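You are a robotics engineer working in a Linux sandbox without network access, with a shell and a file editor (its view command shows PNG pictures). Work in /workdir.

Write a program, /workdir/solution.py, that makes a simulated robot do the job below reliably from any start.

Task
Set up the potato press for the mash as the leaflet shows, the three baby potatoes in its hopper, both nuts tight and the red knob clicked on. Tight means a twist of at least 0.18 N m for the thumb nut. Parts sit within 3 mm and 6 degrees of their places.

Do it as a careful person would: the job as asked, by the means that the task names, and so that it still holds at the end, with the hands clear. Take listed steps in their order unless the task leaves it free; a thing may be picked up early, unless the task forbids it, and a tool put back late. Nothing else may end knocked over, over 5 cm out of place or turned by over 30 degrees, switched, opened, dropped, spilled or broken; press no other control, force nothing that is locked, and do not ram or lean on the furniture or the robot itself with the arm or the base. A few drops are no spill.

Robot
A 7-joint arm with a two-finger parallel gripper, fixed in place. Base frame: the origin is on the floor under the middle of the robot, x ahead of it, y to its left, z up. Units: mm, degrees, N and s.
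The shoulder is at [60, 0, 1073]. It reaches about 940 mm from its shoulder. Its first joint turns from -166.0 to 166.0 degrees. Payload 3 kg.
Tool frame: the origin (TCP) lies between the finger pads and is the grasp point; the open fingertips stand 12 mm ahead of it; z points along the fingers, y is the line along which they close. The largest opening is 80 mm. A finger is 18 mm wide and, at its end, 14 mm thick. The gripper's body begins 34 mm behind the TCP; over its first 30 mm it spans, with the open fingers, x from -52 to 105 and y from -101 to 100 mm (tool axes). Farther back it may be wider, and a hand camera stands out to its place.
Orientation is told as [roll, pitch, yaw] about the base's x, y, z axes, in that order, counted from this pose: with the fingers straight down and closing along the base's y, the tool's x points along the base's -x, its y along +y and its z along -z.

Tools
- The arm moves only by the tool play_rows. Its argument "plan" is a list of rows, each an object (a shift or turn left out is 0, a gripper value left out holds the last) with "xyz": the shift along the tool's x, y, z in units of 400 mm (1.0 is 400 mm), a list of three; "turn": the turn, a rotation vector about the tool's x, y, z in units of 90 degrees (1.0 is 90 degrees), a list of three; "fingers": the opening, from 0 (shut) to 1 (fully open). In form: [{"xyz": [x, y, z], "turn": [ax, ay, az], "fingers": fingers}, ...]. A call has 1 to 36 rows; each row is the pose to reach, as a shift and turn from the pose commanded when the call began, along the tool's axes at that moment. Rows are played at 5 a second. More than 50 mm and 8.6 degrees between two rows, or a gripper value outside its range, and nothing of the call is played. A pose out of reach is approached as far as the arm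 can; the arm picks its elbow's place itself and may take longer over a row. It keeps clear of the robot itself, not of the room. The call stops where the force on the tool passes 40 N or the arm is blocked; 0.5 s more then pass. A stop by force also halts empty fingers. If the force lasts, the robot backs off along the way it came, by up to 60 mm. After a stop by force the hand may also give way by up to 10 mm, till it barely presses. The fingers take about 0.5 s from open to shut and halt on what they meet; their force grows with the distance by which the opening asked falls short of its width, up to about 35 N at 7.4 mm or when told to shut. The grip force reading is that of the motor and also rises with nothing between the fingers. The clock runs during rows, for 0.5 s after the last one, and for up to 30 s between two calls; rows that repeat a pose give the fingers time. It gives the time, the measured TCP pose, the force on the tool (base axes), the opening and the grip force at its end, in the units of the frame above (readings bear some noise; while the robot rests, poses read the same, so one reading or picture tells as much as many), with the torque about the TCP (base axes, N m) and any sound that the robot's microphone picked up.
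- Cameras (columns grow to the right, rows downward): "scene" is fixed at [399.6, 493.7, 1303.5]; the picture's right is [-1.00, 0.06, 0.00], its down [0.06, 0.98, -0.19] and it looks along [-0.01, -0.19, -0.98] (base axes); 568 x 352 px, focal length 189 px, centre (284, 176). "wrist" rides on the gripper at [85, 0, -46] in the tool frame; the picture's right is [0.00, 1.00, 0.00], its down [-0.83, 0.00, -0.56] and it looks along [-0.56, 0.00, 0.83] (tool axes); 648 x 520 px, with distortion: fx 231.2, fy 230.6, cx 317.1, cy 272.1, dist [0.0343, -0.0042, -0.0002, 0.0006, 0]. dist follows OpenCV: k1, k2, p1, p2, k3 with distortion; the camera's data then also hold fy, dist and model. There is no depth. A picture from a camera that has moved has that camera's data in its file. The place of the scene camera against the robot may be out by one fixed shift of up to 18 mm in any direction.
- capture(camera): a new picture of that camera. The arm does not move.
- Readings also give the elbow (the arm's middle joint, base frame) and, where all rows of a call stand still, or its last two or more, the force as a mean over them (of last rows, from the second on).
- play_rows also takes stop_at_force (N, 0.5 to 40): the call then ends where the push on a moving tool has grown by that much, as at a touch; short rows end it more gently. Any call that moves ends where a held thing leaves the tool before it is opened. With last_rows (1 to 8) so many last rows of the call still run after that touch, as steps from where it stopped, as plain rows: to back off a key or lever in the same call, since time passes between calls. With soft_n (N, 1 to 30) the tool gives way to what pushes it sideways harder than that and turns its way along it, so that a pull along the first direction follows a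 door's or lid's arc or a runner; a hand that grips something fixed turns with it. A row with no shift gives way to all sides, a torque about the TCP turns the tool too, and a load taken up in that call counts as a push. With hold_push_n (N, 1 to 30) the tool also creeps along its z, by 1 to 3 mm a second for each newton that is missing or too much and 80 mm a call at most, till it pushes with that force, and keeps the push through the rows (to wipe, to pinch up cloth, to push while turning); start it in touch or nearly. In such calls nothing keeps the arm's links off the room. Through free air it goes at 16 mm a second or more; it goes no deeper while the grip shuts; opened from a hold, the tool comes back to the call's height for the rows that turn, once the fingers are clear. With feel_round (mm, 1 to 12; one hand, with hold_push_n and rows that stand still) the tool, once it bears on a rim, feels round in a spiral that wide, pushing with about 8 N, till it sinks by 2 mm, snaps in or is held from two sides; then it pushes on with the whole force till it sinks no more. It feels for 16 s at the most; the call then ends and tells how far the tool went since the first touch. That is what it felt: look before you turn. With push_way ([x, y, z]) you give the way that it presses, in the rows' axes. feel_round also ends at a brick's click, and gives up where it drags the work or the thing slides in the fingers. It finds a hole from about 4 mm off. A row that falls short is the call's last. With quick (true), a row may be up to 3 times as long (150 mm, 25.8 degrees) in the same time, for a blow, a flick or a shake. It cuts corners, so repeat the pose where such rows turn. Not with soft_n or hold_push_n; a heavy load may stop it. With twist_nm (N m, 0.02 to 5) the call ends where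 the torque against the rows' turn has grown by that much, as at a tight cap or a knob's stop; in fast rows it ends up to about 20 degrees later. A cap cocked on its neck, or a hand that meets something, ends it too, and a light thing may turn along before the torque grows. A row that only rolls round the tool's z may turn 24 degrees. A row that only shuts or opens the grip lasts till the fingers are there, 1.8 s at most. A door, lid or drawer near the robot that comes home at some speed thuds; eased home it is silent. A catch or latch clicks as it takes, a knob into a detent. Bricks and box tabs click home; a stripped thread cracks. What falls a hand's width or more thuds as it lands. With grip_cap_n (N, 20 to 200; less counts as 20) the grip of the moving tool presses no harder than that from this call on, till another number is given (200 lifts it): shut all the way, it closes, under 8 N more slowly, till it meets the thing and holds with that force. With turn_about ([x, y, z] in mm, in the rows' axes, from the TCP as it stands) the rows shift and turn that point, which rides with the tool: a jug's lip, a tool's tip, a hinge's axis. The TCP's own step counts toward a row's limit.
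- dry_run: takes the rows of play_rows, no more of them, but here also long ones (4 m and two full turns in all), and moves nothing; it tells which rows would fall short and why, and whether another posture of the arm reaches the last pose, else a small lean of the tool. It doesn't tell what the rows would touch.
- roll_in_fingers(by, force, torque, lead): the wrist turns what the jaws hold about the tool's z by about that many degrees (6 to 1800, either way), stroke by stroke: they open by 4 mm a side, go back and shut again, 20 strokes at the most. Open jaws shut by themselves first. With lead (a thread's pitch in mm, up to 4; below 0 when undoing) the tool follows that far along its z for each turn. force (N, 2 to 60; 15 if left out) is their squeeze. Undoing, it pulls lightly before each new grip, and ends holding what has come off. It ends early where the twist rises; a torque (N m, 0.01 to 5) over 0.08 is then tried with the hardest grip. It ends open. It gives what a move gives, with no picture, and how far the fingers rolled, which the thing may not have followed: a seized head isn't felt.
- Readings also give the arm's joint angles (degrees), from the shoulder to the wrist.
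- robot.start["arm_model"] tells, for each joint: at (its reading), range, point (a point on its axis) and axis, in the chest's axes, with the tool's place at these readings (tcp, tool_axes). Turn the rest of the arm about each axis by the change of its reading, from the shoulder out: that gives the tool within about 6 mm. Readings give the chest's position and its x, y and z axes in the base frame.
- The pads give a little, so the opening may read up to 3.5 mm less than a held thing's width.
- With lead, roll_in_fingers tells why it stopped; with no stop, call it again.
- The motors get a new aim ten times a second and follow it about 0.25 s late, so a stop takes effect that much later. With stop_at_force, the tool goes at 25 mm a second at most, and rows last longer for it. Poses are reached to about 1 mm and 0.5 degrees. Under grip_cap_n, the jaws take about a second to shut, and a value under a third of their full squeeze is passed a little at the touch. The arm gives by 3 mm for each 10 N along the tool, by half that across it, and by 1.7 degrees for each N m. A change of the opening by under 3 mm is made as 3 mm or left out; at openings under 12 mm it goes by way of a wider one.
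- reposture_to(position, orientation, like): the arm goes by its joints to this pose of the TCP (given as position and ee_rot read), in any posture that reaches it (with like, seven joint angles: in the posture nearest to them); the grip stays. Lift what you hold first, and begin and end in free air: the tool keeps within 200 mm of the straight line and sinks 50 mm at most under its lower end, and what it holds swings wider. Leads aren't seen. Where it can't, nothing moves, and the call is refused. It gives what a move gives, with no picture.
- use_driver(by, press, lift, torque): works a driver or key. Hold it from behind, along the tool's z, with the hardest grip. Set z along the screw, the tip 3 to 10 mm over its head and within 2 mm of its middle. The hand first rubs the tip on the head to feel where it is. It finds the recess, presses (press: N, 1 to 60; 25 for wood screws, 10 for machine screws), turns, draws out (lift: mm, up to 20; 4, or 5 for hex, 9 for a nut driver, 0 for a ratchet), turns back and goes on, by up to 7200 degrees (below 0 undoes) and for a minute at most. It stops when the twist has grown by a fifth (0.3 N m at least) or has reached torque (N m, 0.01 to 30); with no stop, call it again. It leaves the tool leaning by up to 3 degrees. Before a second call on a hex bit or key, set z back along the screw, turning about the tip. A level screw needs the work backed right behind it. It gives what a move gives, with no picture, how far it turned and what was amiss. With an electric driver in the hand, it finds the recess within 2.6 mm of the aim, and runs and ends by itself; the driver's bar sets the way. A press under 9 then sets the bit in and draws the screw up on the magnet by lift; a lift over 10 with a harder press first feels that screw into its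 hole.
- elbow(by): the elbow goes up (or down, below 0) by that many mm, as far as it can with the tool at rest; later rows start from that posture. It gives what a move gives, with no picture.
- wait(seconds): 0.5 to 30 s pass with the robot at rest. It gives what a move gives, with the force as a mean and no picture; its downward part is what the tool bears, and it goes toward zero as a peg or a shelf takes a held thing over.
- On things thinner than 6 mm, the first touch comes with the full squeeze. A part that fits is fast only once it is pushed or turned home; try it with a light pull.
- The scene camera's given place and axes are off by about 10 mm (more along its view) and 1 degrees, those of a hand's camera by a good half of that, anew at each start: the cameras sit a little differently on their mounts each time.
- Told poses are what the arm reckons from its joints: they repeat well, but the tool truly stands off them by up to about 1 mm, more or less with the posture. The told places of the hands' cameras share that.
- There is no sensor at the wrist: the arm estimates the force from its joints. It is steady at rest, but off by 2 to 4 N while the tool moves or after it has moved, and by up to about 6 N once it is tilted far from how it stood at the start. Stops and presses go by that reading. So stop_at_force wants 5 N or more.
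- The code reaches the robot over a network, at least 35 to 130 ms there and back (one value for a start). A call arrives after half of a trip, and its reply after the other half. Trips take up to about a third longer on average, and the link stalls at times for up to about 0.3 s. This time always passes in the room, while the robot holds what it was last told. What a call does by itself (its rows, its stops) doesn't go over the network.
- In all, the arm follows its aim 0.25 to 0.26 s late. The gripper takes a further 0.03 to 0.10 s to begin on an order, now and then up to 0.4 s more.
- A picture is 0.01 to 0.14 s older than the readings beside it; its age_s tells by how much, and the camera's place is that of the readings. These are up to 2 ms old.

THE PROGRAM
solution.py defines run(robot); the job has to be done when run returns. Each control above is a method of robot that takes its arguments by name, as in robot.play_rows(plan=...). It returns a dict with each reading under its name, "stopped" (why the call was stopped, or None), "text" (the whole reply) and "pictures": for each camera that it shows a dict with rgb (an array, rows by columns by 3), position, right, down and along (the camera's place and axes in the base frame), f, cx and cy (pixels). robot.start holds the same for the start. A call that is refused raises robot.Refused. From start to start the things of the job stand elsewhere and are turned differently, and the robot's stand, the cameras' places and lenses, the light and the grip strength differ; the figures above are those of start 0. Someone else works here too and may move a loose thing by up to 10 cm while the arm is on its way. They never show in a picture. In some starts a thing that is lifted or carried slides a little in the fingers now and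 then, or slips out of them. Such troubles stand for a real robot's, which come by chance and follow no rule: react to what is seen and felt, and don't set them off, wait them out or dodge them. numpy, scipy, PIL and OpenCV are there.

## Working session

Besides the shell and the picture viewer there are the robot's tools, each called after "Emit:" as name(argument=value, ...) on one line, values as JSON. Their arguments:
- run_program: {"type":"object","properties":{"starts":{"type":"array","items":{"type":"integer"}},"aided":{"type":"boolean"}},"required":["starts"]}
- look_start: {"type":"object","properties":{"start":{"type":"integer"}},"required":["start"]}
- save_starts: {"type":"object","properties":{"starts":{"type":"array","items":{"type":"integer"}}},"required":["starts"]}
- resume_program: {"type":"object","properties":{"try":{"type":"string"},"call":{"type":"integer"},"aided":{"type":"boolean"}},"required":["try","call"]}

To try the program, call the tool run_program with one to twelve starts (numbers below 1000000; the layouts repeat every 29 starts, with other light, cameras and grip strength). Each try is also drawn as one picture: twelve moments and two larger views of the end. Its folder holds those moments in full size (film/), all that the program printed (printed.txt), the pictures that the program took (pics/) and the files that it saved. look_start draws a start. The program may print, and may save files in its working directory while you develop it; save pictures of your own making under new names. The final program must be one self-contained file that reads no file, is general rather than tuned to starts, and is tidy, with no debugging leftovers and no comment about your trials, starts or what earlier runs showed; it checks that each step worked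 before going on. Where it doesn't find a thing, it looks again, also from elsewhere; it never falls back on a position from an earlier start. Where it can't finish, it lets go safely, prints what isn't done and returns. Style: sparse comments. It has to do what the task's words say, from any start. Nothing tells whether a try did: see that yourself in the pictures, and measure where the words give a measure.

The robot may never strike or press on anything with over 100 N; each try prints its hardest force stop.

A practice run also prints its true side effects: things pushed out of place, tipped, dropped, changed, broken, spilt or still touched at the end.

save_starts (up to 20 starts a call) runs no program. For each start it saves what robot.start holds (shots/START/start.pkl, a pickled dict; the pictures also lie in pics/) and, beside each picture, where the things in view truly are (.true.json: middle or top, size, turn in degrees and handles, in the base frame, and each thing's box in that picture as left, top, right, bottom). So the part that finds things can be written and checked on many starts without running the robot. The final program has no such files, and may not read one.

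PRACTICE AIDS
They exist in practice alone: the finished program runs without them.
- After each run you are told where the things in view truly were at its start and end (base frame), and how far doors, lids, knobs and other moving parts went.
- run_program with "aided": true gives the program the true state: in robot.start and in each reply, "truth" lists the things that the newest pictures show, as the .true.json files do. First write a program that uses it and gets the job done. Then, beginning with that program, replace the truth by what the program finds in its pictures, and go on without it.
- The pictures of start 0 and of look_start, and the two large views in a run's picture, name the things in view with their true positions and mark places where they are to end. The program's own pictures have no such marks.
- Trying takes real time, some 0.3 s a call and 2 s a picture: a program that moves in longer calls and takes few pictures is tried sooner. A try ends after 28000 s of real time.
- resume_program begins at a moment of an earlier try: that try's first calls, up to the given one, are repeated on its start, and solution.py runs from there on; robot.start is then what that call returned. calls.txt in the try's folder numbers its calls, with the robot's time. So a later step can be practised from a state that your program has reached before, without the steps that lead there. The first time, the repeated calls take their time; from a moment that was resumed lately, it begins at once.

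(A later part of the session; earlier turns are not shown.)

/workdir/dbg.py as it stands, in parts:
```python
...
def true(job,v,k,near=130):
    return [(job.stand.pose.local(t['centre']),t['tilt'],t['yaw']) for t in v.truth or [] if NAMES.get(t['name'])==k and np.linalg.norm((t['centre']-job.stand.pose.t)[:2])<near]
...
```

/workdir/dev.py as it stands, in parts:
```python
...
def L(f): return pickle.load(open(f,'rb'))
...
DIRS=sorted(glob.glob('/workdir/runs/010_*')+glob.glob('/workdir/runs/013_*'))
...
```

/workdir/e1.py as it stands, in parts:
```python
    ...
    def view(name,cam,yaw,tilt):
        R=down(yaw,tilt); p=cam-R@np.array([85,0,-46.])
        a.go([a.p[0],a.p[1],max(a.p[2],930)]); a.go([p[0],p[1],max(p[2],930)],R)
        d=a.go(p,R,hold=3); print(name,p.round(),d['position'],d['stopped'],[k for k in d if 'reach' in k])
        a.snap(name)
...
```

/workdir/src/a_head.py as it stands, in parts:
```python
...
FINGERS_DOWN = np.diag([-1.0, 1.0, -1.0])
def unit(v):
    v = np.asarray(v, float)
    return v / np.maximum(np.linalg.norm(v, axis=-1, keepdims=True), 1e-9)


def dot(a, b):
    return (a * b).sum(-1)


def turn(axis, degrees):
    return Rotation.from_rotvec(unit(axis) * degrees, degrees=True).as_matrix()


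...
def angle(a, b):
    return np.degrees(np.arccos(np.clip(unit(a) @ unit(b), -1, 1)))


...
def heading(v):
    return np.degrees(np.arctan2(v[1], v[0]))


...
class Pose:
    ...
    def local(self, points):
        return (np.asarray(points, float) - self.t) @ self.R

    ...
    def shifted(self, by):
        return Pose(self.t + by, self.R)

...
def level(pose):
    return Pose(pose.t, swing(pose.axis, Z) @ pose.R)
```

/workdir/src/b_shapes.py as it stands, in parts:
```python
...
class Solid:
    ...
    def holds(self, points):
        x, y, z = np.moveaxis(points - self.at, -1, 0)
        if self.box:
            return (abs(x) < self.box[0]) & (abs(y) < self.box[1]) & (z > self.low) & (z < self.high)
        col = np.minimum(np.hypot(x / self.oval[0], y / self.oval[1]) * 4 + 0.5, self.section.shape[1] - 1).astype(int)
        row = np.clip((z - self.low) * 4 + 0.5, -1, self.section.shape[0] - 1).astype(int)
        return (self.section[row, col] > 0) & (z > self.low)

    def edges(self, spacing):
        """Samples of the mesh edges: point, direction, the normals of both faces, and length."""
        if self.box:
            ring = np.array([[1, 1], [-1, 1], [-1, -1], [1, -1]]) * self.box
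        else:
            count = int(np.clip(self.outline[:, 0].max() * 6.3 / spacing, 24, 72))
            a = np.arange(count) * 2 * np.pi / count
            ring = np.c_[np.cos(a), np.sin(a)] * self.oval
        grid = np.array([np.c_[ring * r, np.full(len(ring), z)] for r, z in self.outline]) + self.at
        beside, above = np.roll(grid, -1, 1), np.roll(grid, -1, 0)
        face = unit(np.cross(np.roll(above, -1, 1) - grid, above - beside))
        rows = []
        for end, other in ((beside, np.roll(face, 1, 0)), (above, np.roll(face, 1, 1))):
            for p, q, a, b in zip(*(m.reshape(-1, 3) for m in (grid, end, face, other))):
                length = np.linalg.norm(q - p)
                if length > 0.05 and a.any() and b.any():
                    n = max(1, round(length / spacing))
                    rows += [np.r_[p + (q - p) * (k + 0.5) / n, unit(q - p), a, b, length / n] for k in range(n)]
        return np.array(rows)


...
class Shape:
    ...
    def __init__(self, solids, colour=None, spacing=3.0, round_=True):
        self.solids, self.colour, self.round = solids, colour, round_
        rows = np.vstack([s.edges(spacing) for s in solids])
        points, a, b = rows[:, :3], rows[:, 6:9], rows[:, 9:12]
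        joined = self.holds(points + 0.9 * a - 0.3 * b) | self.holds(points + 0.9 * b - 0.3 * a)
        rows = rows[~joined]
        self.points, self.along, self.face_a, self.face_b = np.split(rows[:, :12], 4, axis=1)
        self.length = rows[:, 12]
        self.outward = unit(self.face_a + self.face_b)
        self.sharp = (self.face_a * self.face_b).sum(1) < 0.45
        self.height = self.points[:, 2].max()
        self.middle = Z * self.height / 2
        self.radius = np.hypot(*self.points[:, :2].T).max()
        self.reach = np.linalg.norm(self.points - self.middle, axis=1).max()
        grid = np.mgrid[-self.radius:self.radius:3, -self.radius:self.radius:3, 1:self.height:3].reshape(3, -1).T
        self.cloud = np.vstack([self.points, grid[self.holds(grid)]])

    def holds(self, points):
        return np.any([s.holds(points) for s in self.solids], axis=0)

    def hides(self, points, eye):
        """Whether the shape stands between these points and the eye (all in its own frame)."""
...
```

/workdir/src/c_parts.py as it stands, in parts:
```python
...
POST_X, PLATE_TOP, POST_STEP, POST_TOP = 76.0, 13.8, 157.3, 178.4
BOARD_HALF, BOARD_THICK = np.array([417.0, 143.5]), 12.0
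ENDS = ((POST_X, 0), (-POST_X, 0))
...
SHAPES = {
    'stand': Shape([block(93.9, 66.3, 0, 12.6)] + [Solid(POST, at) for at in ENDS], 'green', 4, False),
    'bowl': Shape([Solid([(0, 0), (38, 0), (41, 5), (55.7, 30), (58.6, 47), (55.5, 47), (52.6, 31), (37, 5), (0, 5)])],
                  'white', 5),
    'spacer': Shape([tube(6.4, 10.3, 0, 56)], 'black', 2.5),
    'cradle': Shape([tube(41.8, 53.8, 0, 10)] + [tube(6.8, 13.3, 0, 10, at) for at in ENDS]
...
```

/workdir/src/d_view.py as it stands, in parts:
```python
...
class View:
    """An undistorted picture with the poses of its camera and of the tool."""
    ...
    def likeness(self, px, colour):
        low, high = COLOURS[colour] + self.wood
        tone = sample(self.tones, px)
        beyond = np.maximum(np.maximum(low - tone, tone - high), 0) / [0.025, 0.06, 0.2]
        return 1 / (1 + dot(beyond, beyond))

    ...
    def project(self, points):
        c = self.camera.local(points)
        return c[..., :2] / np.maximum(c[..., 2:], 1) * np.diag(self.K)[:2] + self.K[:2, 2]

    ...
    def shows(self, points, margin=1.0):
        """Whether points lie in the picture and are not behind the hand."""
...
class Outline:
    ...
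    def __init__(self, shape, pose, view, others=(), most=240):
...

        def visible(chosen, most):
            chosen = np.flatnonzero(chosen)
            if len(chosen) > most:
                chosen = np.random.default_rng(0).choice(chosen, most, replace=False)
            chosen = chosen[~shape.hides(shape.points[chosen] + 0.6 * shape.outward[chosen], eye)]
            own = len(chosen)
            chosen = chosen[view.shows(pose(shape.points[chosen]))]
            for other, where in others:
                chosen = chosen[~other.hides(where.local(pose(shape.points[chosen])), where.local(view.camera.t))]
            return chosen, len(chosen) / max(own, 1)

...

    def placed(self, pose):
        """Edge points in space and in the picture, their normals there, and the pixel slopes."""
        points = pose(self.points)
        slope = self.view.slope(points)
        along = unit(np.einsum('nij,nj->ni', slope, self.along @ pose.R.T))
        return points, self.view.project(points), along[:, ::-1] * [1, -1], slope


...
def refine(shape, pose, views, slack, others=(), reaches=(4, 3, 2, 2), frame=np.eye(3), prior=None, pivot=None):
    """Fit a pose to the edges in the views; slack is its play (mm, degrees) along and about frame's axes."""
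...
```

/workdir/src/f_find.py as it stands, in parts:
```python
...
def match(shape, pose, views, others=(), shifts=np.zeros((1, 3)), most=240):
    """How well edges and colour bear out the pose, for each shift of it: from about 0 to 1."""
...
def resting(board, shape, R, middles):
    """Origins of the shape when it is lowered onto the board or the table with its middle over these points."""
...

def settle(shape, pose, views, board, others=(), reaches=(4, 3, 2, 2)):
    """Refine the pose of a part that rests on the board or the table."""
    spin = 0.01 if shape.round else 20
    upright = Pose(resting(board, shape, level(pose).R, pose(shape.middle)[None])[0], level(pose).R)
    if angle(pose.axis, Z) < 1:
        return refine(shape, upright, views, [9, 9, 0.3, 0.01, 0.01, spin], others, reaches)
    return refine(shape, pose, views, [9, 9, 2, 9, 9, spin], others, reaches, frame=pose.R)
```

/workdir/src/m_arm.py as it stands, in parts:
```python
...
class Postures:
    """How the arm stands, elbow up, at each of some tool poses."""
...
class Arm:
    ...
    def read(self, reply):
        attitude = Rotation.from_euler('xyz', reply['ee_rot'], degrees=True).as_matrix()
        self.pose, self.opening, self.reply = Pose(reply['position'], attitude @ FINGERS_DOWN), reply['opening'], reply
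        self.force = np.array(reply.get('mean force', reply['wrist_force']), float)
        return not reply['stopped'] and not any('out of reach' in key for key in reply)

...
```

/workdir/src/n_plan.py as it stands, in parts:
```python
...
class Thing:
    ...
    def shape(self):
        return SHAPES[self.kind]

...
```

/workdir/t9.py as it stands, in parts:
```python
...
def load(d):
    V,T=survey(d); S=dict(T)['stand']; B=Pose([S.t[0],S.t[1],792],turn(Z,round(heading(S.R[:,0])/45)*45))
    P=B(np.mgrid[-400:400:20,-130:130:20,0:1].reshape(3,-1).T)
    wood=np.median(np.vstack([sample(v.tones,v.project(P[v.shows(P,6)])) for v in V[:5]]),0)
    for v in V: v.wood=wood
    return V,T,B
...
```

```bash
cd /workdir && grep -v STATE runs/014_start0/log.txt | grep -E "=====|in hand|relook|TRUE|stand " | cut -c1-150 | tail -n +2; grep -h -E "in hand|=====" runs/019_start0/log.txt runs/023_start0/log.txt | cut -c1-150; tail -3 runs/014_start0/calls.txt; ls -la --time-style=full-iso runs/014_start0/ | head -12
```

```text
[11] ===== bowl lean 10.0 t 31.0
[12] relook [-0.9  0.2 -0.3]
[13] in hand [-1.1  1.4  1.6] [-0.  -0.8 -0. ] 5.2
[14] in hand [ 0.9  0.  -0.3] [-0.1  0.4  0. ] 5.2
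[14] stand [ 0.1  0.7 -0. ] [-0.  -0.  -0.1] rise 0.0
[16] TRUE [(array([0.5, 1. , 2.1]), 0)]
[16] ===== spacer lean 0.0 t 58.0
[17] relook [-0.2  0.1  0. ]
[18] in hand [-0.3  0.3 -0.6] [ 0.1 -1.4 -0. ] 21.0
[19] in hand [ 0.  -0.3  0.2] [0.7 0.2 0. ] 21.0
[19] stand [-0.4  0.5 -0. ] [-0.   0.  -0.1] rise 88.2
[21] TRUE [(array([ 0.1, -0.3,  2.6]), 0)]
[21] ===== spacer lean 0.0 t 83.2
[22] relook [ 0.1 -0.3 -0.1]
[23] in hand [-0.5 -0.7 -0.1] [ 0.7 -1.2 -0. ] 20.6
[24] in hand [ 0.3 -0.1 -0.2] [ 0.  -0.1  0. ] 20.6
[24] stand [ 0.1  0.2 -0. ] [ 0.   0.  -0.1] rise 87.8
[26] TRUE [(array([0.1, 0.2, 2.6]), 0)]
[26] ===== cradle lean 5.0 t 113.2
[27] relook [-0.3  0.6  0.2]
[28] in hand [-1.7  1.   0.5] [-0.3 -0.4 -1.8] 13.7
[29] in hand [ 0.3  0.6 -0.3] [ 0.5  0.2 -0.2] 13.7
[29] stand [-0.2 -0.  -0. ] [-0.1 -0.1 -0.1] rise 0.0
[31] TRUE [(array([0.5, 1. , 2.6]), 0)]
[31] ===== hopper lean 0.0 t 138.5
[32] relook [ 0.2  0.3 -0.2]
[33] in hand [ 0.1 -1.3  0.4] [ 0.3 -0.   0.1] 4.0
[34] in hand [0.1 0.1 0.2] [ 0. -0.  0.] 4.0
[34] stand [-0.2  0.1  0. ] [-0.  -0.1 -0.1] rise 0.0
[36] TRUE [(array([ 0.5, -0.4,  2.5]), 0)]
[36] ===== disc lean 12.5 t 160.1
[37] relook [-1.3 -0.5  0.1]
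[38] in hand [ 0.6  1.2 -0.5] [-0.1  0.5  0. ] 5.8
[39] in hand [ 0.2 -0.6  0.2] [ 0.3 -0.1  0. ] 5.8
[39] stand [-0.2  0.3  0. ] [-0.1 -0.   0. ] rise 10.4
[41] TRUE [(array([-0.2,  0.3,  1.1]), 0)]
[41] ===== potato lean 0.0 t 190.0
[42] relook [ 0.1 -1.8 -0. ]
[43] in hand [ 0.3 -0.2 -0.3] [ 0.2 -0.7 -0. ] 22.9
[44] in hand [ 1.5  0.4 -1.6] [-0.1 -0.9  0. ] 22.2
[44] stand [-0.4  0.4  0. ] [-0.1  0.  -0.1] rise 55.6
[46] TRUE [(array([-0.2,  0.5,  0.8]), 35)]
[46] ===== potato lean 0.0 t 218.1
[47] relook [-0.2 -0.8 -0. ]
[48] in hand [-0.5  1.5 -2. ] [-0.7 -0.6 -0. ] 28.3
[49] in hand [ 2.2  0.4 -1. ] [ 0.1 -1.6 -0. ] 28.3
[49] stand [-0.5 -0.1  0. ] [-0.  -0.1 -0.1] rise 57.8
[51] TRUE [(array([-16.8,  33.4,   0.8]), 35), (array([ -9.8, -11.8,   0.8]), 47)]
[51] ===== potato lean 0.0 t 242.8
[52] relook [-0.3 -0.6  0. ]
[53] in hand [-0.7 -0.1  0.4] [-0.1  0.4 -0. ] 27.3
[54] in hand [ 0.3  1.1 -1. ] [ 0.   0.2 -0. ] 27.3
[54] stand [-0.1  0.6 -0. ] [-0. -0. -0.] rise 55.7
[56] TRUE [(array([17.8, 33.4,  0.8]), 35), (array([ 29.7, -12.5,   0.8]), 47), (array([-1.4, -1.2,  0.8]), 30)]
[56] ===== plunger lean 5.0 t 266.3
[57] relook [ 1.1 -0.1 -0.1]
[58] in hand [-3.7 -0.8  1.8] [-0.   2.2  0. ] 11.8
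[59] in hand [ 3.8  0.3 -2.6] [ 0.  -2.2 -0. ] 11.8
[59] stand [ 0.5  0.7 -0. ] [-0.  -0.  -0.1] rise 0.0
[61] TRUE [(array([ 1.9, -1.8,  3.1]), 2)]
[61] ===== bar lean 10.0 t 289.8
[62] relook [-0.6 -0.1 -0.1]
[63] in hand [ 0.4  0.8 -0.3] [ 0.8 -0.1 -0.2] 17.6
[64] in hand [0.2 0.4 0.1] [-0.4 -0.  -0.2] 17.6
[64] stand [-0.5 -0.3 -0. ] [-0.  0.  0.] rise 0.0
[66] TRUE [(array([-0.2,  0.3,  0.9]), 0)]
[4] in hand [-0.8  0.2  0.7] [-0.1 -1.4 -0. ] 28.6
[5] in hand [ 0.1 -0.2  0.2] [ 0.9 -0.   0. ] 28.6
[11] in hand [-1.7  0.3  0.4] [ 0.  -1.9  0. ] 25.6
[12] in hand [ 0.2  0.4 -0. ] [ 0.5 -0.3 -0. ] 25.6
[4] in hand [-0.2  0.6 -0.2] [-0.   0.5  0. ] 41.2
[5] in hand [ 1.8 -0.2 -1.5] [0.7 1.4 0. ] 41.2
185 311.6 s play_rows
186 313.3 s play_rows
187 313.4 s capture
total 1872
drwxr-xr-x  4 agent agent    4096 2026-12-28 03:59:02.982782812 +0000 .
drwxr-xr-x 36 agent agent    4096 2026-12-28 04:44:07.186661369 +0000 ..
-rw-r--r--  1 agent agent    3809 1970-01-01 00:00:00.000000000 +0000 calls.txt
drwxr-xr-x  2 agent agent    4096 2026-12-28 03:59:02.966782812 +0000 film
-rw-r--r--  1 agent agent 1641748 1970-01-01 00:00:00.000000000 +0000 film.png
-rw-r--r--  1 agent agent    7361 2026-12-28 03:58:53.023187917 +0000 log.txt
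-rw-r--r--  1 agent agent  201402 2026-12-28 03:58:53.014783259 +0000 meta.pkl
drwxr-xr-x  2 agent agent    4096 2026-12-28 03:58:52.976347319 +0000 pics
-rw-r--r--  1 agent agent       0 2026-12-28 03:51:58.278191257 +0000 printed.txt
-rw-r--r--  1 agent agent   38984 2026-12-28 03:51:57.936529227 +0000 solution.py
```

```bash
cd /workdir && for r in 020 021 022; do echo "--- $r"; sed -n '/^def run(robot)/,$p' runs/${r}_start0/solution.py | cut -c1-260; grep -v STATE runs/${r}_start0/log.txt | cut -c1-250 | head -24; done
```

```text
--- 020
def run(robot):
    job=Job(robot); restore(job,ST); arm=job.arm; S=job.stand.pose
    def rep(s):
        v=job.look(); note(s,S.local(arm.pose.t),arm.reply['ee_rot'],sounds(arm),true(job,v,'nut'))
    arm.move(Pose(arm.pose.t+3*Z,swing(arm.pose.axis,-Z)@arm.pose.R)); rep('level')
    arm.read(robot.play_rows(plan=[{}]*5,hold_push_n=6,feel_round=4)); rep('felt')
    for i in range(3):
        arm.read(robot.play_rows(plan=[{'turn':[0,0,k*15/90]} for k in range(1,5)],hold_push_n=4,twist_nm=.1)); rep('turned')
    arm.move(arm.pose.shifted(3*Z),stop_at_force=5,step=.7); rep('pull')
[1] level [ 76.9  -0.4 196.3] [0.0, 0.4, 75.3] {'stopped': None, 'mean force': [1.56, 1.06, -0.74], 'moment': [0.07, 0.08, 0.15], 'grip_force': 35.4} [(array([ 76.8,  -0.5, 189. ]), 0, -26.0)]
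[2] felt [ 76.1  -0.1 189.2] [-0.1, 0.2, 75.4] {'stopped': 'stopped in row 5: it sank and bears again, or is held from two sides; the commanded pose is now the measured one', 'mean force': [0.62, 3.71, 4.77], 'moment': [-0.23, 0.12, 0.29], 'grip_forc
[3] turned [ 75.8  -0.1 189.1] [-0.3, 0.2, 15.0] {'stopped': None, 'moment': [-0.02, 0.12, 0.2], 'grip_force': 35.1} [(array([ 76.1,   0.2, 182. ]), 0, -88.0)]
[4] turned [ 75.7   0.1 189. ] [-0.4, 0.1, -14.5] {'stopped': 'stopped in row 3: the torque grew by the amount asked; the commanded pose is now the measured one', 'moment': [0.14, -0.06, 0.2], 'grip_force': 35.4, 'stopped in row 3': 'the torque grew 
[5] turned [ 75.8   0.3 188.8] [-0.5, -0.1, -73.1] {'stopped': 'stopped in row 4: the torque grew by the amount asked; the commanded pose is now the measured one', 'moment': [0.29, 0.22, 0.36], 'grip_force': 35.1, 'stopped in row 4': 'the torque grew
[6] pull [ 75.8   0.3 188.8] [-0.5, -0.1, -72.9] {'stopped': "stopped in row 6: the force on the tool changed by as much as was asked; the commanded pose now lies on the row's line, as far along as the tool got", 'moment': [0.27, 0.24, 0.35], 'grip_f
--- 021
def run(robot):
    job=Job(robot); restore(job,ST); arm=job.arm; S=job.stand.pose
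    def rep(s):
        v=job.look(); note(s,S.local(arm.pose.t),arm.reply['ee_rot'],arm.reply['time_s'],arm.opening,sounds(arm),true(job,v,'nut'),true(job,v,'stand'))
    for i in range(5):
        arm.read(robot.roll_in_fingers(by=720,force=15,torque=.3,lead=1.0)); rep('rolled')
        if arm.reply['stopped']: break
[1] rolled [ 75.6   0.2 186.6] [-0.4, 0.2, -73.1] 427.8 40.6 {'stopped': None, 'mean force': [1.69, -0.21, -1.43], 'moment': [0.36, 0.16, 0.2], 'grip_force': 0.1, 'fingers rolled': 720.0, 'strokes': 5} [(array([ 76.1,   0.2, 179. ]), 0, -177.0)] [(ar
[2] rolled [ 75.7   0.2 184.9] [0.1, 0.3, -73.3] 476.4 40.6 {'stopped': None, 'mean force': [0.41, 0.26, 0.15], 'moment': [0.12, -0.04, 0.14], 'grip_force': 0.0, 'fingers rolled': 720.0, 'strokes': 5} [(array([ 76.1,   0.2, 177. ]), 0, -177.0)] [(arr
[3] rolled [ 76.2   0.1 183.2] [0.4, -0.4, 65.8] 532.3 40.5 {'stopped': 'the twist at the wrist rose to the torque asked for', 'mean force': [0.35, -0.85, -0.96], 'moment': [0.24, 0.02, 0.16], 'grip_force': 0.1, 'fingers rolled': 581.0, 'strokes': 6}
--- 022
def run(robot):
    job=Job(robot); restore(job,ST); arm=job.arm; S=job.stand.pose
    def rep(s,look=True):
        v=job.look() if look else None
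        note(s,'yaw',arm.reply['ee_rot'][2],'Mz %.2f'%arm.reply['moment'][2],arm.opening,arm.reply.get('heard',''),(arm.reply['stopped'] or '')[:50],[t[2] for t in true(job,v,'nut')+true(job,v,'stand')] if look else '')
    def spin(a,n=1,**k): arm.read(robot.play_rows(plan=[{'turn':[0,0,a*(i+1)/n/90]} for i in range(n)],**k))
    rep('start')
    for a in (-6,-6,2,2,2,2): spin(a); rep('free %d'%a,False)
    arm.fingers(0); rep('shut')
    for i in range(14): spin(2); rep('+2',i%2)
    spin(40,20); rep('+40')
    arm.fingers(40); rep('open')
[1] start yaw 65.8 Mz 0.15 40.5   [-69.0, -45.0]
[1] free -6 yaw 71.9 Mz 0.11 40.5   
[1] free -6 yaw 78.2 Mz 0.15 40.5   
[1] free 2 yaw 75.9 Mz 0.07 40.5   
[1] free 2 yaw 73.9 Mz 0.04 40.5   
[1] free 2 yaw 72.0 Mz 0.26 40.5   
[1] free 2 yaw 70.0 Mz 0.14 40.5   
[2] shut yaw 70.0 Mz 0.09 25.6   [-69.0, -45.0]
[2] +2 yaw 68.1 Mz 0.28 25.5   
[3] +2 yaw 66.4 Mz 0.24 25.5   [-69.0, -45.0]
[3] +2 yaw 64.4 Mz 0.29 25.5   
[4] +2 yaw 62.4 Mz 0.30 25.5   [-72.0, -45.0]
[4] +2 yaw 60.4 Mz 0.45 25.5   
[5] +2 yaw 58.5 Mz 0.51 25.5   [-75.0, -45.0]
[5] +2 yaw 56.5 Mz 0.41 25.5   
[6] +2 yaw 54.6 Mz 0.38 25.5   [-79.0, -45.0]
[6] +2 yaw 52.6 Mz 0.52 25.5   
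[7] +2 yaw 50.7 Mz 0.57 25.5   [-83.0, -45.0]
[7] +2 yaw 48.4 Mz 0.63 25.5   
[8] +2 yaw 46.6 Mz 0.54 25.5   [-86.0, -45.0]
[8] +2 yaw 44.6 Mz 0.38 25.5   
[9] +2 yaw 42.5 Mz 0.49 25.5   [-90.0, -45.0]
[10] +40 yaw 2.6 Mz 0.50 25.8   [-95.0, -45.0]
[11] open yaw 2.1 Mz 0.11 39.8   [-95.0, -45.0]
```

```bash
cd /workdir && cat > t10.py <<'E'
from t9 import *
for s in (0,1,7):
    d=L(f'shots/{s}/start.pkl'); p=Pose(d['position'],Rotation.from_euler('xyz',d['ee_rot'],degrees=True).as_matrix()@FINGERS_DOWN)
    P=Postures([p,p@Pose(R=turn(Z,30))]); print(d['joint angles'][6],P.twist+45,d['arm_model']['joints'][6]['range'] if 'joints' in d['arm_model'] else d['arm_model'].keys(),list(d))
for d in DIRS:
    V,T,B=load(d); sh=SHAPES['stand']
    p=refine(sh,B.shifted([1,-1,2]),V,[9,9,9,.01,.01,9],[(SHAPES[k],q) for k,q in T if k!='stand'])
    print(d[-2:],p.t,heading(p.R[:,0]).round(2),match(sh,p,V),[t['centre'] for v in V for t in v.truth if t['name']=='press stand'][:1])
E
python t10.py
```

```text
44.5 [-45.06 -75.06] dict_keys(['at', 'range', 'point', 'axis', 'slides', 'tcp', 'tool_axes']) ['stopped', 'text', 'time_s', 'position', 'ee_rot', 'wrist_force', 'moment', 'opening', 'grip_force', 'joint angles', 'elbow', 'chest position', 'chest axes', 'pictures', 'arm_model']
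81.8 [ -84.21 -114.21] dict_keys(['at', 'range', 'point', 'axis', 'slides', 'tcp', 'tool_axes']) ['stopped', 'text', 'time_s', 'position', 'ee_rot', 'wrist_force', 'moment', 'opening', 'grip_force', 'joint angles', 'elbow', 'chest position', 'chest axes', 'pictures', 'arm_model']
77.9 [ -78.07 -108.07] dict_keys(['at', 'range', 'point', 'axis', 'slides', 'tcp', 'tool_axes']) ['stopped', 'text', 'time_s', 'position', 'ee_rot', 'wrist_force', 'moment', 'opening', 'grip_force', 'joint angles', 'elbow', 'chest position', 'chest axes', 'pictures', 'arm_model']
15 [422.06 422.97 792.33] -44.98 [0.2] [[423.0, 423.0, 881.0]]
t2 [747.26  99.92 792.64] -90.03 [0.22] [[748.0, 100.0, 881.0]]
t3 [458.13 459.04 791.97] -44.98 [0.2] [[458.0, 458.0, 881.0]]
33 [698.52 -50.12 792.81] -90.04 [0.23] [[698.0, -50.0, 881.0]]
34 [352.8  494.22 793.  ] -45.0 [0.2] [[352.0, 494.0, 881.0]]
35 [422.   423.05 792.04] -45.05 [0.18] [[423.0, 423.0, 881.0]]
40 [422.82 352.59 793.13] -45.08 [0.22] [[423.0, 352.0, 881.0]]
42 [493.49 423.09 792.06] -45.04 [0.2] [[494.0, 423.0, 881.0]]
43 [422.78 421.66 790.98] -45.08 [0.19] [[423.0, 423.0, 881.0]]
50 [565.14 422.5  791.06] -44.98 [0.22] [[564.0, 423.0, 881.0]]
52 [422.41 422.6  791.63] -44.96 [0.2] [[423.0, 423.0, 881.0]]
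54 [494.03 421.66 791.95] -45.16 [0.22] [[494.0, 423.0, 881.0]]
55 [697.93 -99.12 791.52] -89.97 [0.21] [[698.0, -100.0, 881.0]]
57 [529.32 458.34 792.1 ] -45.11 [0.2] [[529.0, 458.0, 881.0]]
58 [564.58 423.13 792.14] -45.03 [0.22] [[564.0, 423.0, 881.0]]
```

```bash
cd /workdir && python - <<'E'
import pickle
d=pickle.load(open('shots/0/start.pkl','rb')); print(d['arm_model']['range'],d['arm_model']['at'])
for s in range(29):
    d=pickle.load(open(f'shots/{s}/start.pkl','rb')); p=d['position']; print((round((p[0]**2+p[1]**2)**.5),round(p[2]),round(d['ee_rot'][0]),round(d['ee_rot'][1]),round(d['ee_rot'][2])),end=' ')
E
grep -h -o "joints allow[^,]*,[^,]*" runs/019_start0/log.txt | head -3; grep -A22 "time_s" runs/019_start0/log.txt | head -30 | cut -c1-200
```

```text
[[-164.0, 164.0], [-99.0, 99.0], [-164.0, 164.0], [6.0, 174.0], [-164.0, 164.0], [-33.0, 179.0], [-209.0, 119.0]] [43.1, -18.92, 1.82, 137.21, 0.67, 61.74, 44.48]
(485, 1082, 0, 0, 0) (487, 1139, 0, 0, 0) (529, 1100, 0, 0, 0) (376, 1118, 0, 0, 0) (381, 1079, 0, 0, 0) (456, 1108, 0, 0, 0) (485, 1100, 0, 0, 0) (479, 1145, 0, 0, 0) (394, 1042, 0, 0, 0) (451, 1085, 0, 0, 0) (486, 1108, 0, 0, 0) (430, 1133, 0, 0, 0) (511, 1044, 0, 0, 0) (493, 1038, 0, 0, 0) (492, 1100, 0, 0, 0) (481, 1062, 0, 0, 0) (462, 1105, 0, 0, 0) (502, 1114, 0, 0, 0) (450, 1145, 0, 0, 0) (458, 1128, 0, 0, 0) (452, 1068, 0, 0, 0) (513, 1142, 0, 0, 0) (406, 1052, 0, 0, 0) (455, 1074, 0, 0, 0) (444, 1051, 0, 0, 0) (526, 1093, 0, 0, 0) (422, 1106, 0, 0, 0) (399, 1139, 0, 0, 0) (551, 1052, 0, 0, 0) [14] time_s: 389.3
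position: [618.0, 367.2, 983.2]
ee_rot: [1.5, 2.0, 104.8]
wrist_force: [0.3, 0.9, -0.2]
mean force: [0.38, 0.91, -0.3]
moment: [-0.08, 0.0, 0.26]
opening: 0.0
grip_force: 5.6
joint angles: [27.1, 26.8, 7.7, 94.1, -5.5, 61.5, -67.9]
elbow: [247.2, 108.0, 1318.1]
chest position: [0.0, 0.2, 1073.0]
chest axes: [[1.0, 0.0, 0.0], [0.0, 1.0, 0.0], [0.0, 0.0, 1.0]]
heard: thud, thud, thud
fingers rolled: 150.0
strokes: 2
stopped: the grip shut on nothing
[14] [ 76.1  -0.8 175. ]
[15] []
[15] time_s: 391.5
position: [618.0, 367.2, 983.2]
ee_rot: [1.5, 2.0, 104.8]
wrist_force: [0.3, 1.0, -0.2]
mean force: [0.37, 0.94, -0.24]
moment: [-0.09, -0.01, 0.26]
opening: 0.0
grip_force: 5.5
joint angles: [27.1, 26.8, 7.7, 94.1, -5.5, 61.5, -67.9]
elbow: [247.2, 108.0, 1318.1]
chest position: [0.0, 0.2, 1073.0]
chest axes: [[1.0, 0.0, 0.0], [0.0, 1.0, 0.0], [0.0, 0.0, 1.0]]
```

```bash
cd /workdir && python - <<'E'
s=open('src/b_shapes.py').read()
old=s[s.index("    def edges(self, spacing):"):s.index("        beside, above = np.roll(grid, -1, 1)")]
new='''    def mesh(self, spacing):
        """Samples of the edges (point, direction, the normals of both faces, length) and of the faces (point, normal, area)."""
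        if self.box:
            ring = np.array([[1, 1], [-1, 1], [-1, -1], [1, -1]]) * self.box
        else:
            count = int(np.clip(self.outline[:, 0].max() * 6.3 / spacing, 24, 72))
            a = np.arange(count) * 2 * np.pi / count
            ring = np.c_[np.cos(a), np.sin(a)] * self.oval
        grid = np.array([np.c_[ring * r, np.full(len(ring), z)] for r, z in self.outline]) + self.at
'''
s=s.replace(old,new)
s=s.replace('''        face = unit(np.cross(np.roll(above, -1, 1) - grid, above - beside))
''','''        across = np.roll(above, -1, 1)
        span = np.cross(across - grid, above - beside)
        face = unit(span)
''')
s=s.replace('''        return np.array(rows)
''','''        s, t = np.random.default_rng(0).uniform(0.15, 0.85, (2, 40, *grid.shape[:2], 1))
        spots = (grid * (1 - s) + beside * s) * (1 - t) + (above * (1 - s) + across * s) * t
        return np.array(rows), np.c_[spots.reshape(-1, 3), np.tile(span.reshape(-1, 3), (40, 1))]
''')
s=s.replace('''        rows = np.vstack([s.edges(spacing) for s in solids])
''','''        rows, faces = (np.vstack(part) for part in zip(*(s.mesh(spacing) for s in solids)))
        area = np.linalg.norm(faces[:, 3:], axis=1) * ~self.holds(faces[:, :3] + 0.9 * unit(faces[:, 3:]))
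        faces = faces[np.random.default_rng(0).choice(len(faces), 400, p=area / area.sum())]
        self.skin, self.facing = faces[:, :3], unit(faces[:, 3:])
''')
s=s.replace("(point, normal, area)","(point, normal scaled by area)")
open('src/b_shapes.py','w').write(s)
s=open('src/d_view.py').read()
old=s[s.index("        def visible(chosen, most):"):s.index("    def placed(self, pose):")]
new='''        def visible(points, outward, chosen, most):
            chosen = np.flatnonzero(chosen)
            if len(chosen) > most:
                chosen = np.random.default_rng(0).choice(chosen, most, replace=False)
            chosen = chosen[~shape.hides(points[chosen] + 0.6 * outward[chosen], eye)]
            own = len(chosen)
            chosen = chosen[view.shows(pose(points[chosen]))]
            for other, where in others:
                chosen = chosen[~other.hides(where.local(pose(points[chosen])), where.local(view.camera.t))]
            return chosen, len(chosen) / max(own, 1)

        edge, self.share = visible(shape.points, shape.outward, rim | (shape.sharp & (a > 0) & (b > 0)), most)
        self.view, self.points, self.along = view, shape.points[edge], shape.along[edge]
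        self.weight = np.where(rim[edge], 1.0, 0.4) * shape.length[edge] / shape.length.mean()
        self.surface = shape.skin[visible(shape.skin, shape.facing, dot(shape.facing, unit(eye - shape.skin)) > 0.35, most // 3)[0]]

'''
s=s.replace(old,new)
open('src/d_view.py','w').write(s)
s=open('src/f_find.py').read()
old=s[s.index("def settle("):]
new='''def settle(shape, pose, views, board, others=(), reaches=(4, 3, 2, 2)):
    """Refine the pose of a part that rests on the board or the table."""
    spin = 0.01 if shape.round else 20
    if angle(pose.axis, Z) > 6:
        pose = refine(shape, pose, views, [9, 9, 2, 9, 9, spin], others, reaches, frame=pose.R)
    if angle(pose.axis, Z) <= 6:
        R = level(pose).R
        pose = Pose(resting(board, shape, R, pose(shape.middle)[None])[0], R)
        pose = refine(shape, pose, views, [9, 9, 0.2, 0.01, 0.01, spin], others, reaches)
    return pose


def green_patch(view):
    """The middle of a green area as large as the stand's plate, if the view shows one within reach."""
    grid = np.moveaxis(np.mgrid[-400:1000:8, -900:1000:8, BOARD_LEVEL + PLATE_TOP:BOARD_LEVEL + PLATE_TOP + 1], 0, -1)[:, :, 0]
    green = view.likeness(view.project(grid), 'green') * view.shows(grid.reshape(-1, 3)).reshape(grid.shape[:2])
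    share = cv2.GaussianBlur(green, (0, 0), 5)
    return grid.reshape(-1, 3)[share.argmax()] if share.max() > 0.6 else None
'''
s=s.replace(old,new)
open('src/f_find.py','w').write(s)
s=open('src/c_parts.py').read()
s=s.replace("BOARD_HALF, BOARD_THICK = np.array([417.0, 143.5]), 12.0","BOARD_HALF, BOARD_THICK, BOARD_LEVEL = np.array([417.0, 143.5]), 12.0, 792.0")
open('src/c_parts.py','w').write(s)
E
cat > t11.py <<'E'
from dev import *
for s in range(40):
    d=L(f'shots/{s}/start.pkl'); p=Pose(d['position'],Rotation.from_euler('xyz',d['ee_rot'],degrees=True).as_matrix()@FINGERS_DOWN)
    T={t['name']:t for c in ('scene','wrist') for t in (lambda j: j if isinstance(j,list) else j['things'])(json.load(open(f'shots/{s}/pics/000_{c}.true.json')))}
    y=T['cross bar']['yaw']; S=np.array(T['steel hopper']['centre'])+turn(Z,y)@[194.5,-70,0]
    out=[]
    for c in ('wrist','scene'):
        g=green_patch(View(d['pictures'][c],p if c=='wrist' else None)); out.append('-' if g is None else '%d'%np.linalg.norm((g-S)[:2]))
    print(s,*out,end=' | ')
E
python t11.py; (OMP_NUM_THREADS=1 python t9.py 0 3 > /tmp/o1 & OMP_NUM_THREADS=1 python t9.py 5 8 > /tmp/o2; wait); echo; cat /tmp/o1 /tmp/o2;  python t10.py | tail -3
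```

```text
0 11 22 | 1 9 38 | 2 4 12 | 3 18 24 | 4 11 18 | 5 12 24 | 6 5 29 | 7 14 17 | 8 18 2 | 9 9 21 | 10 2 26 | 11 23 43 | 12 16 12 | 13 11 11 | 14 11 38 | 15 12 43 | 16 5 29 | 17 17 10 | 18 8 29 | 19 11 34 | 20 17 8 | 21 12 41 | 22 23 16 | 23 6 10 | 24 14 10 | 25 12 15 | 26 18 37 | 27 5 14 | 28 - 10 | 29 22 13 | 30 17 17 | 31 - 33 | 32 9 10 | 33 38 14 | 34 12 10 | 35 7 14 | 36 17 36 | 37 6 26 | 38 12 16 | 39 18 6 | 
15 44s bowl 73/0.1 (15 -) |spac 70/0.1 67/0.2 (32 dis) |crad 72/0.2 (10 sta) |hopp 45/0.7 (14 dis) |disc 53/1.0 (61 plu) |pota 43/0.9 47/1.7 51/0.7 (8 bar) |plun 61/0.5 (30 dis) |bar 73/0.3t3 (14 sta) |bush 50/0.7 (16 nut) |nut 70/0.3 30/1.3 |knob 83/0.1 (2 kno)
t2 46s bowl 69/0.5 |spac 79/0.0 72/0.0 (22 bow) |crad 72/0.2 (0 sta) |hopp 45/0.4 (12 dis) |disc 54/1.6 (59 plu) |pota 50/1.5 55/1.6 61/0.8 (8 bar) |plun 64/0.1 (30 dis) |bar 75/0.2 (23 sta) |bush 80/0.1 (16 dis) |nut 72/0.2 48/0.0 |knob 89/0.9
t3 43s bowl 69/0.1 |spac 65/0.4 69/0.3 (22 -) |crad 75/0.2 (0 sta) |hopp 48/0.4 (9 dis) |disc 71/0.1 (60 plu) |pota 51/0.7 52/1.2 54/1.0 (11 nut) |plun 64/0.3 (44 dis) |bar 74/0.4 (16 sta) |bush 72/0.4 (30 -) |nut 56/0.7 64/0.4 |knob 83/0.1 (2 kno)
35 43s bowl 69/0.4 |spac 70/0.1 69/0.3 (27 -) |crad 71/0.2 (11 -) |hopp 45/0.5 (10 dis) |disc 51/0.5 (62 plu) |pota 46/1.2 47/0.8 54/0.8 (9 bar) |plun 63/0.6 (30 dis) |bar 73/0.3 (17 sta) |bush 60/0.2 (19 dis) |nut 69/0.5 67/0.2 |knob 76/0.5
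40 47s bowl 68/0.9 |spac 51/0.6 68/0.5 (25 -) |crad 75/0.9 (11 -) |hopp 51/1.0 (11 dis) |disc 63/1.3 (59 plu) |pota 42/2.0 45/1.1 55/1.5 (9 nut) |plun 64/1.1 (38 dis) |bar 76/0.9 (19 sta) |bush 54/0.7 (19 cra) |nut 59/0.4t3 64/0.6 |knob 83/1.5 (1 kno)
42 44s bowl 70/0.1 (16 plu) |spac 55/0.2 58/0.2 (24 -) |crad 73/0.4 (0 sta) |hopp 45/0.4 (9 dis) |disc 61/0.2 (49 plu) |pota 42/0.6 44/1.0 50/0.7 (7 bar) |plun 55/0.9 (39 dis) |bar 73/0.4 (12 sta) |bush 80/0.1 (20 plu) |nut 54/1.1 70/0.7t5 (4 pot) |knob 84/0.6 (1 kno)
55 [697.93 -99.12 791.52] -89.97 [0.65] [[698.0, -100.0, 881.0]]
57 [529.32 458.34 792.1 ] -45.11 [0.61] [[529.0, 458.0, 881.0]]
58 [564.58 423.13 792.14] -45.03 [0.66] [[564.0, 423.0, 881.0]]
```

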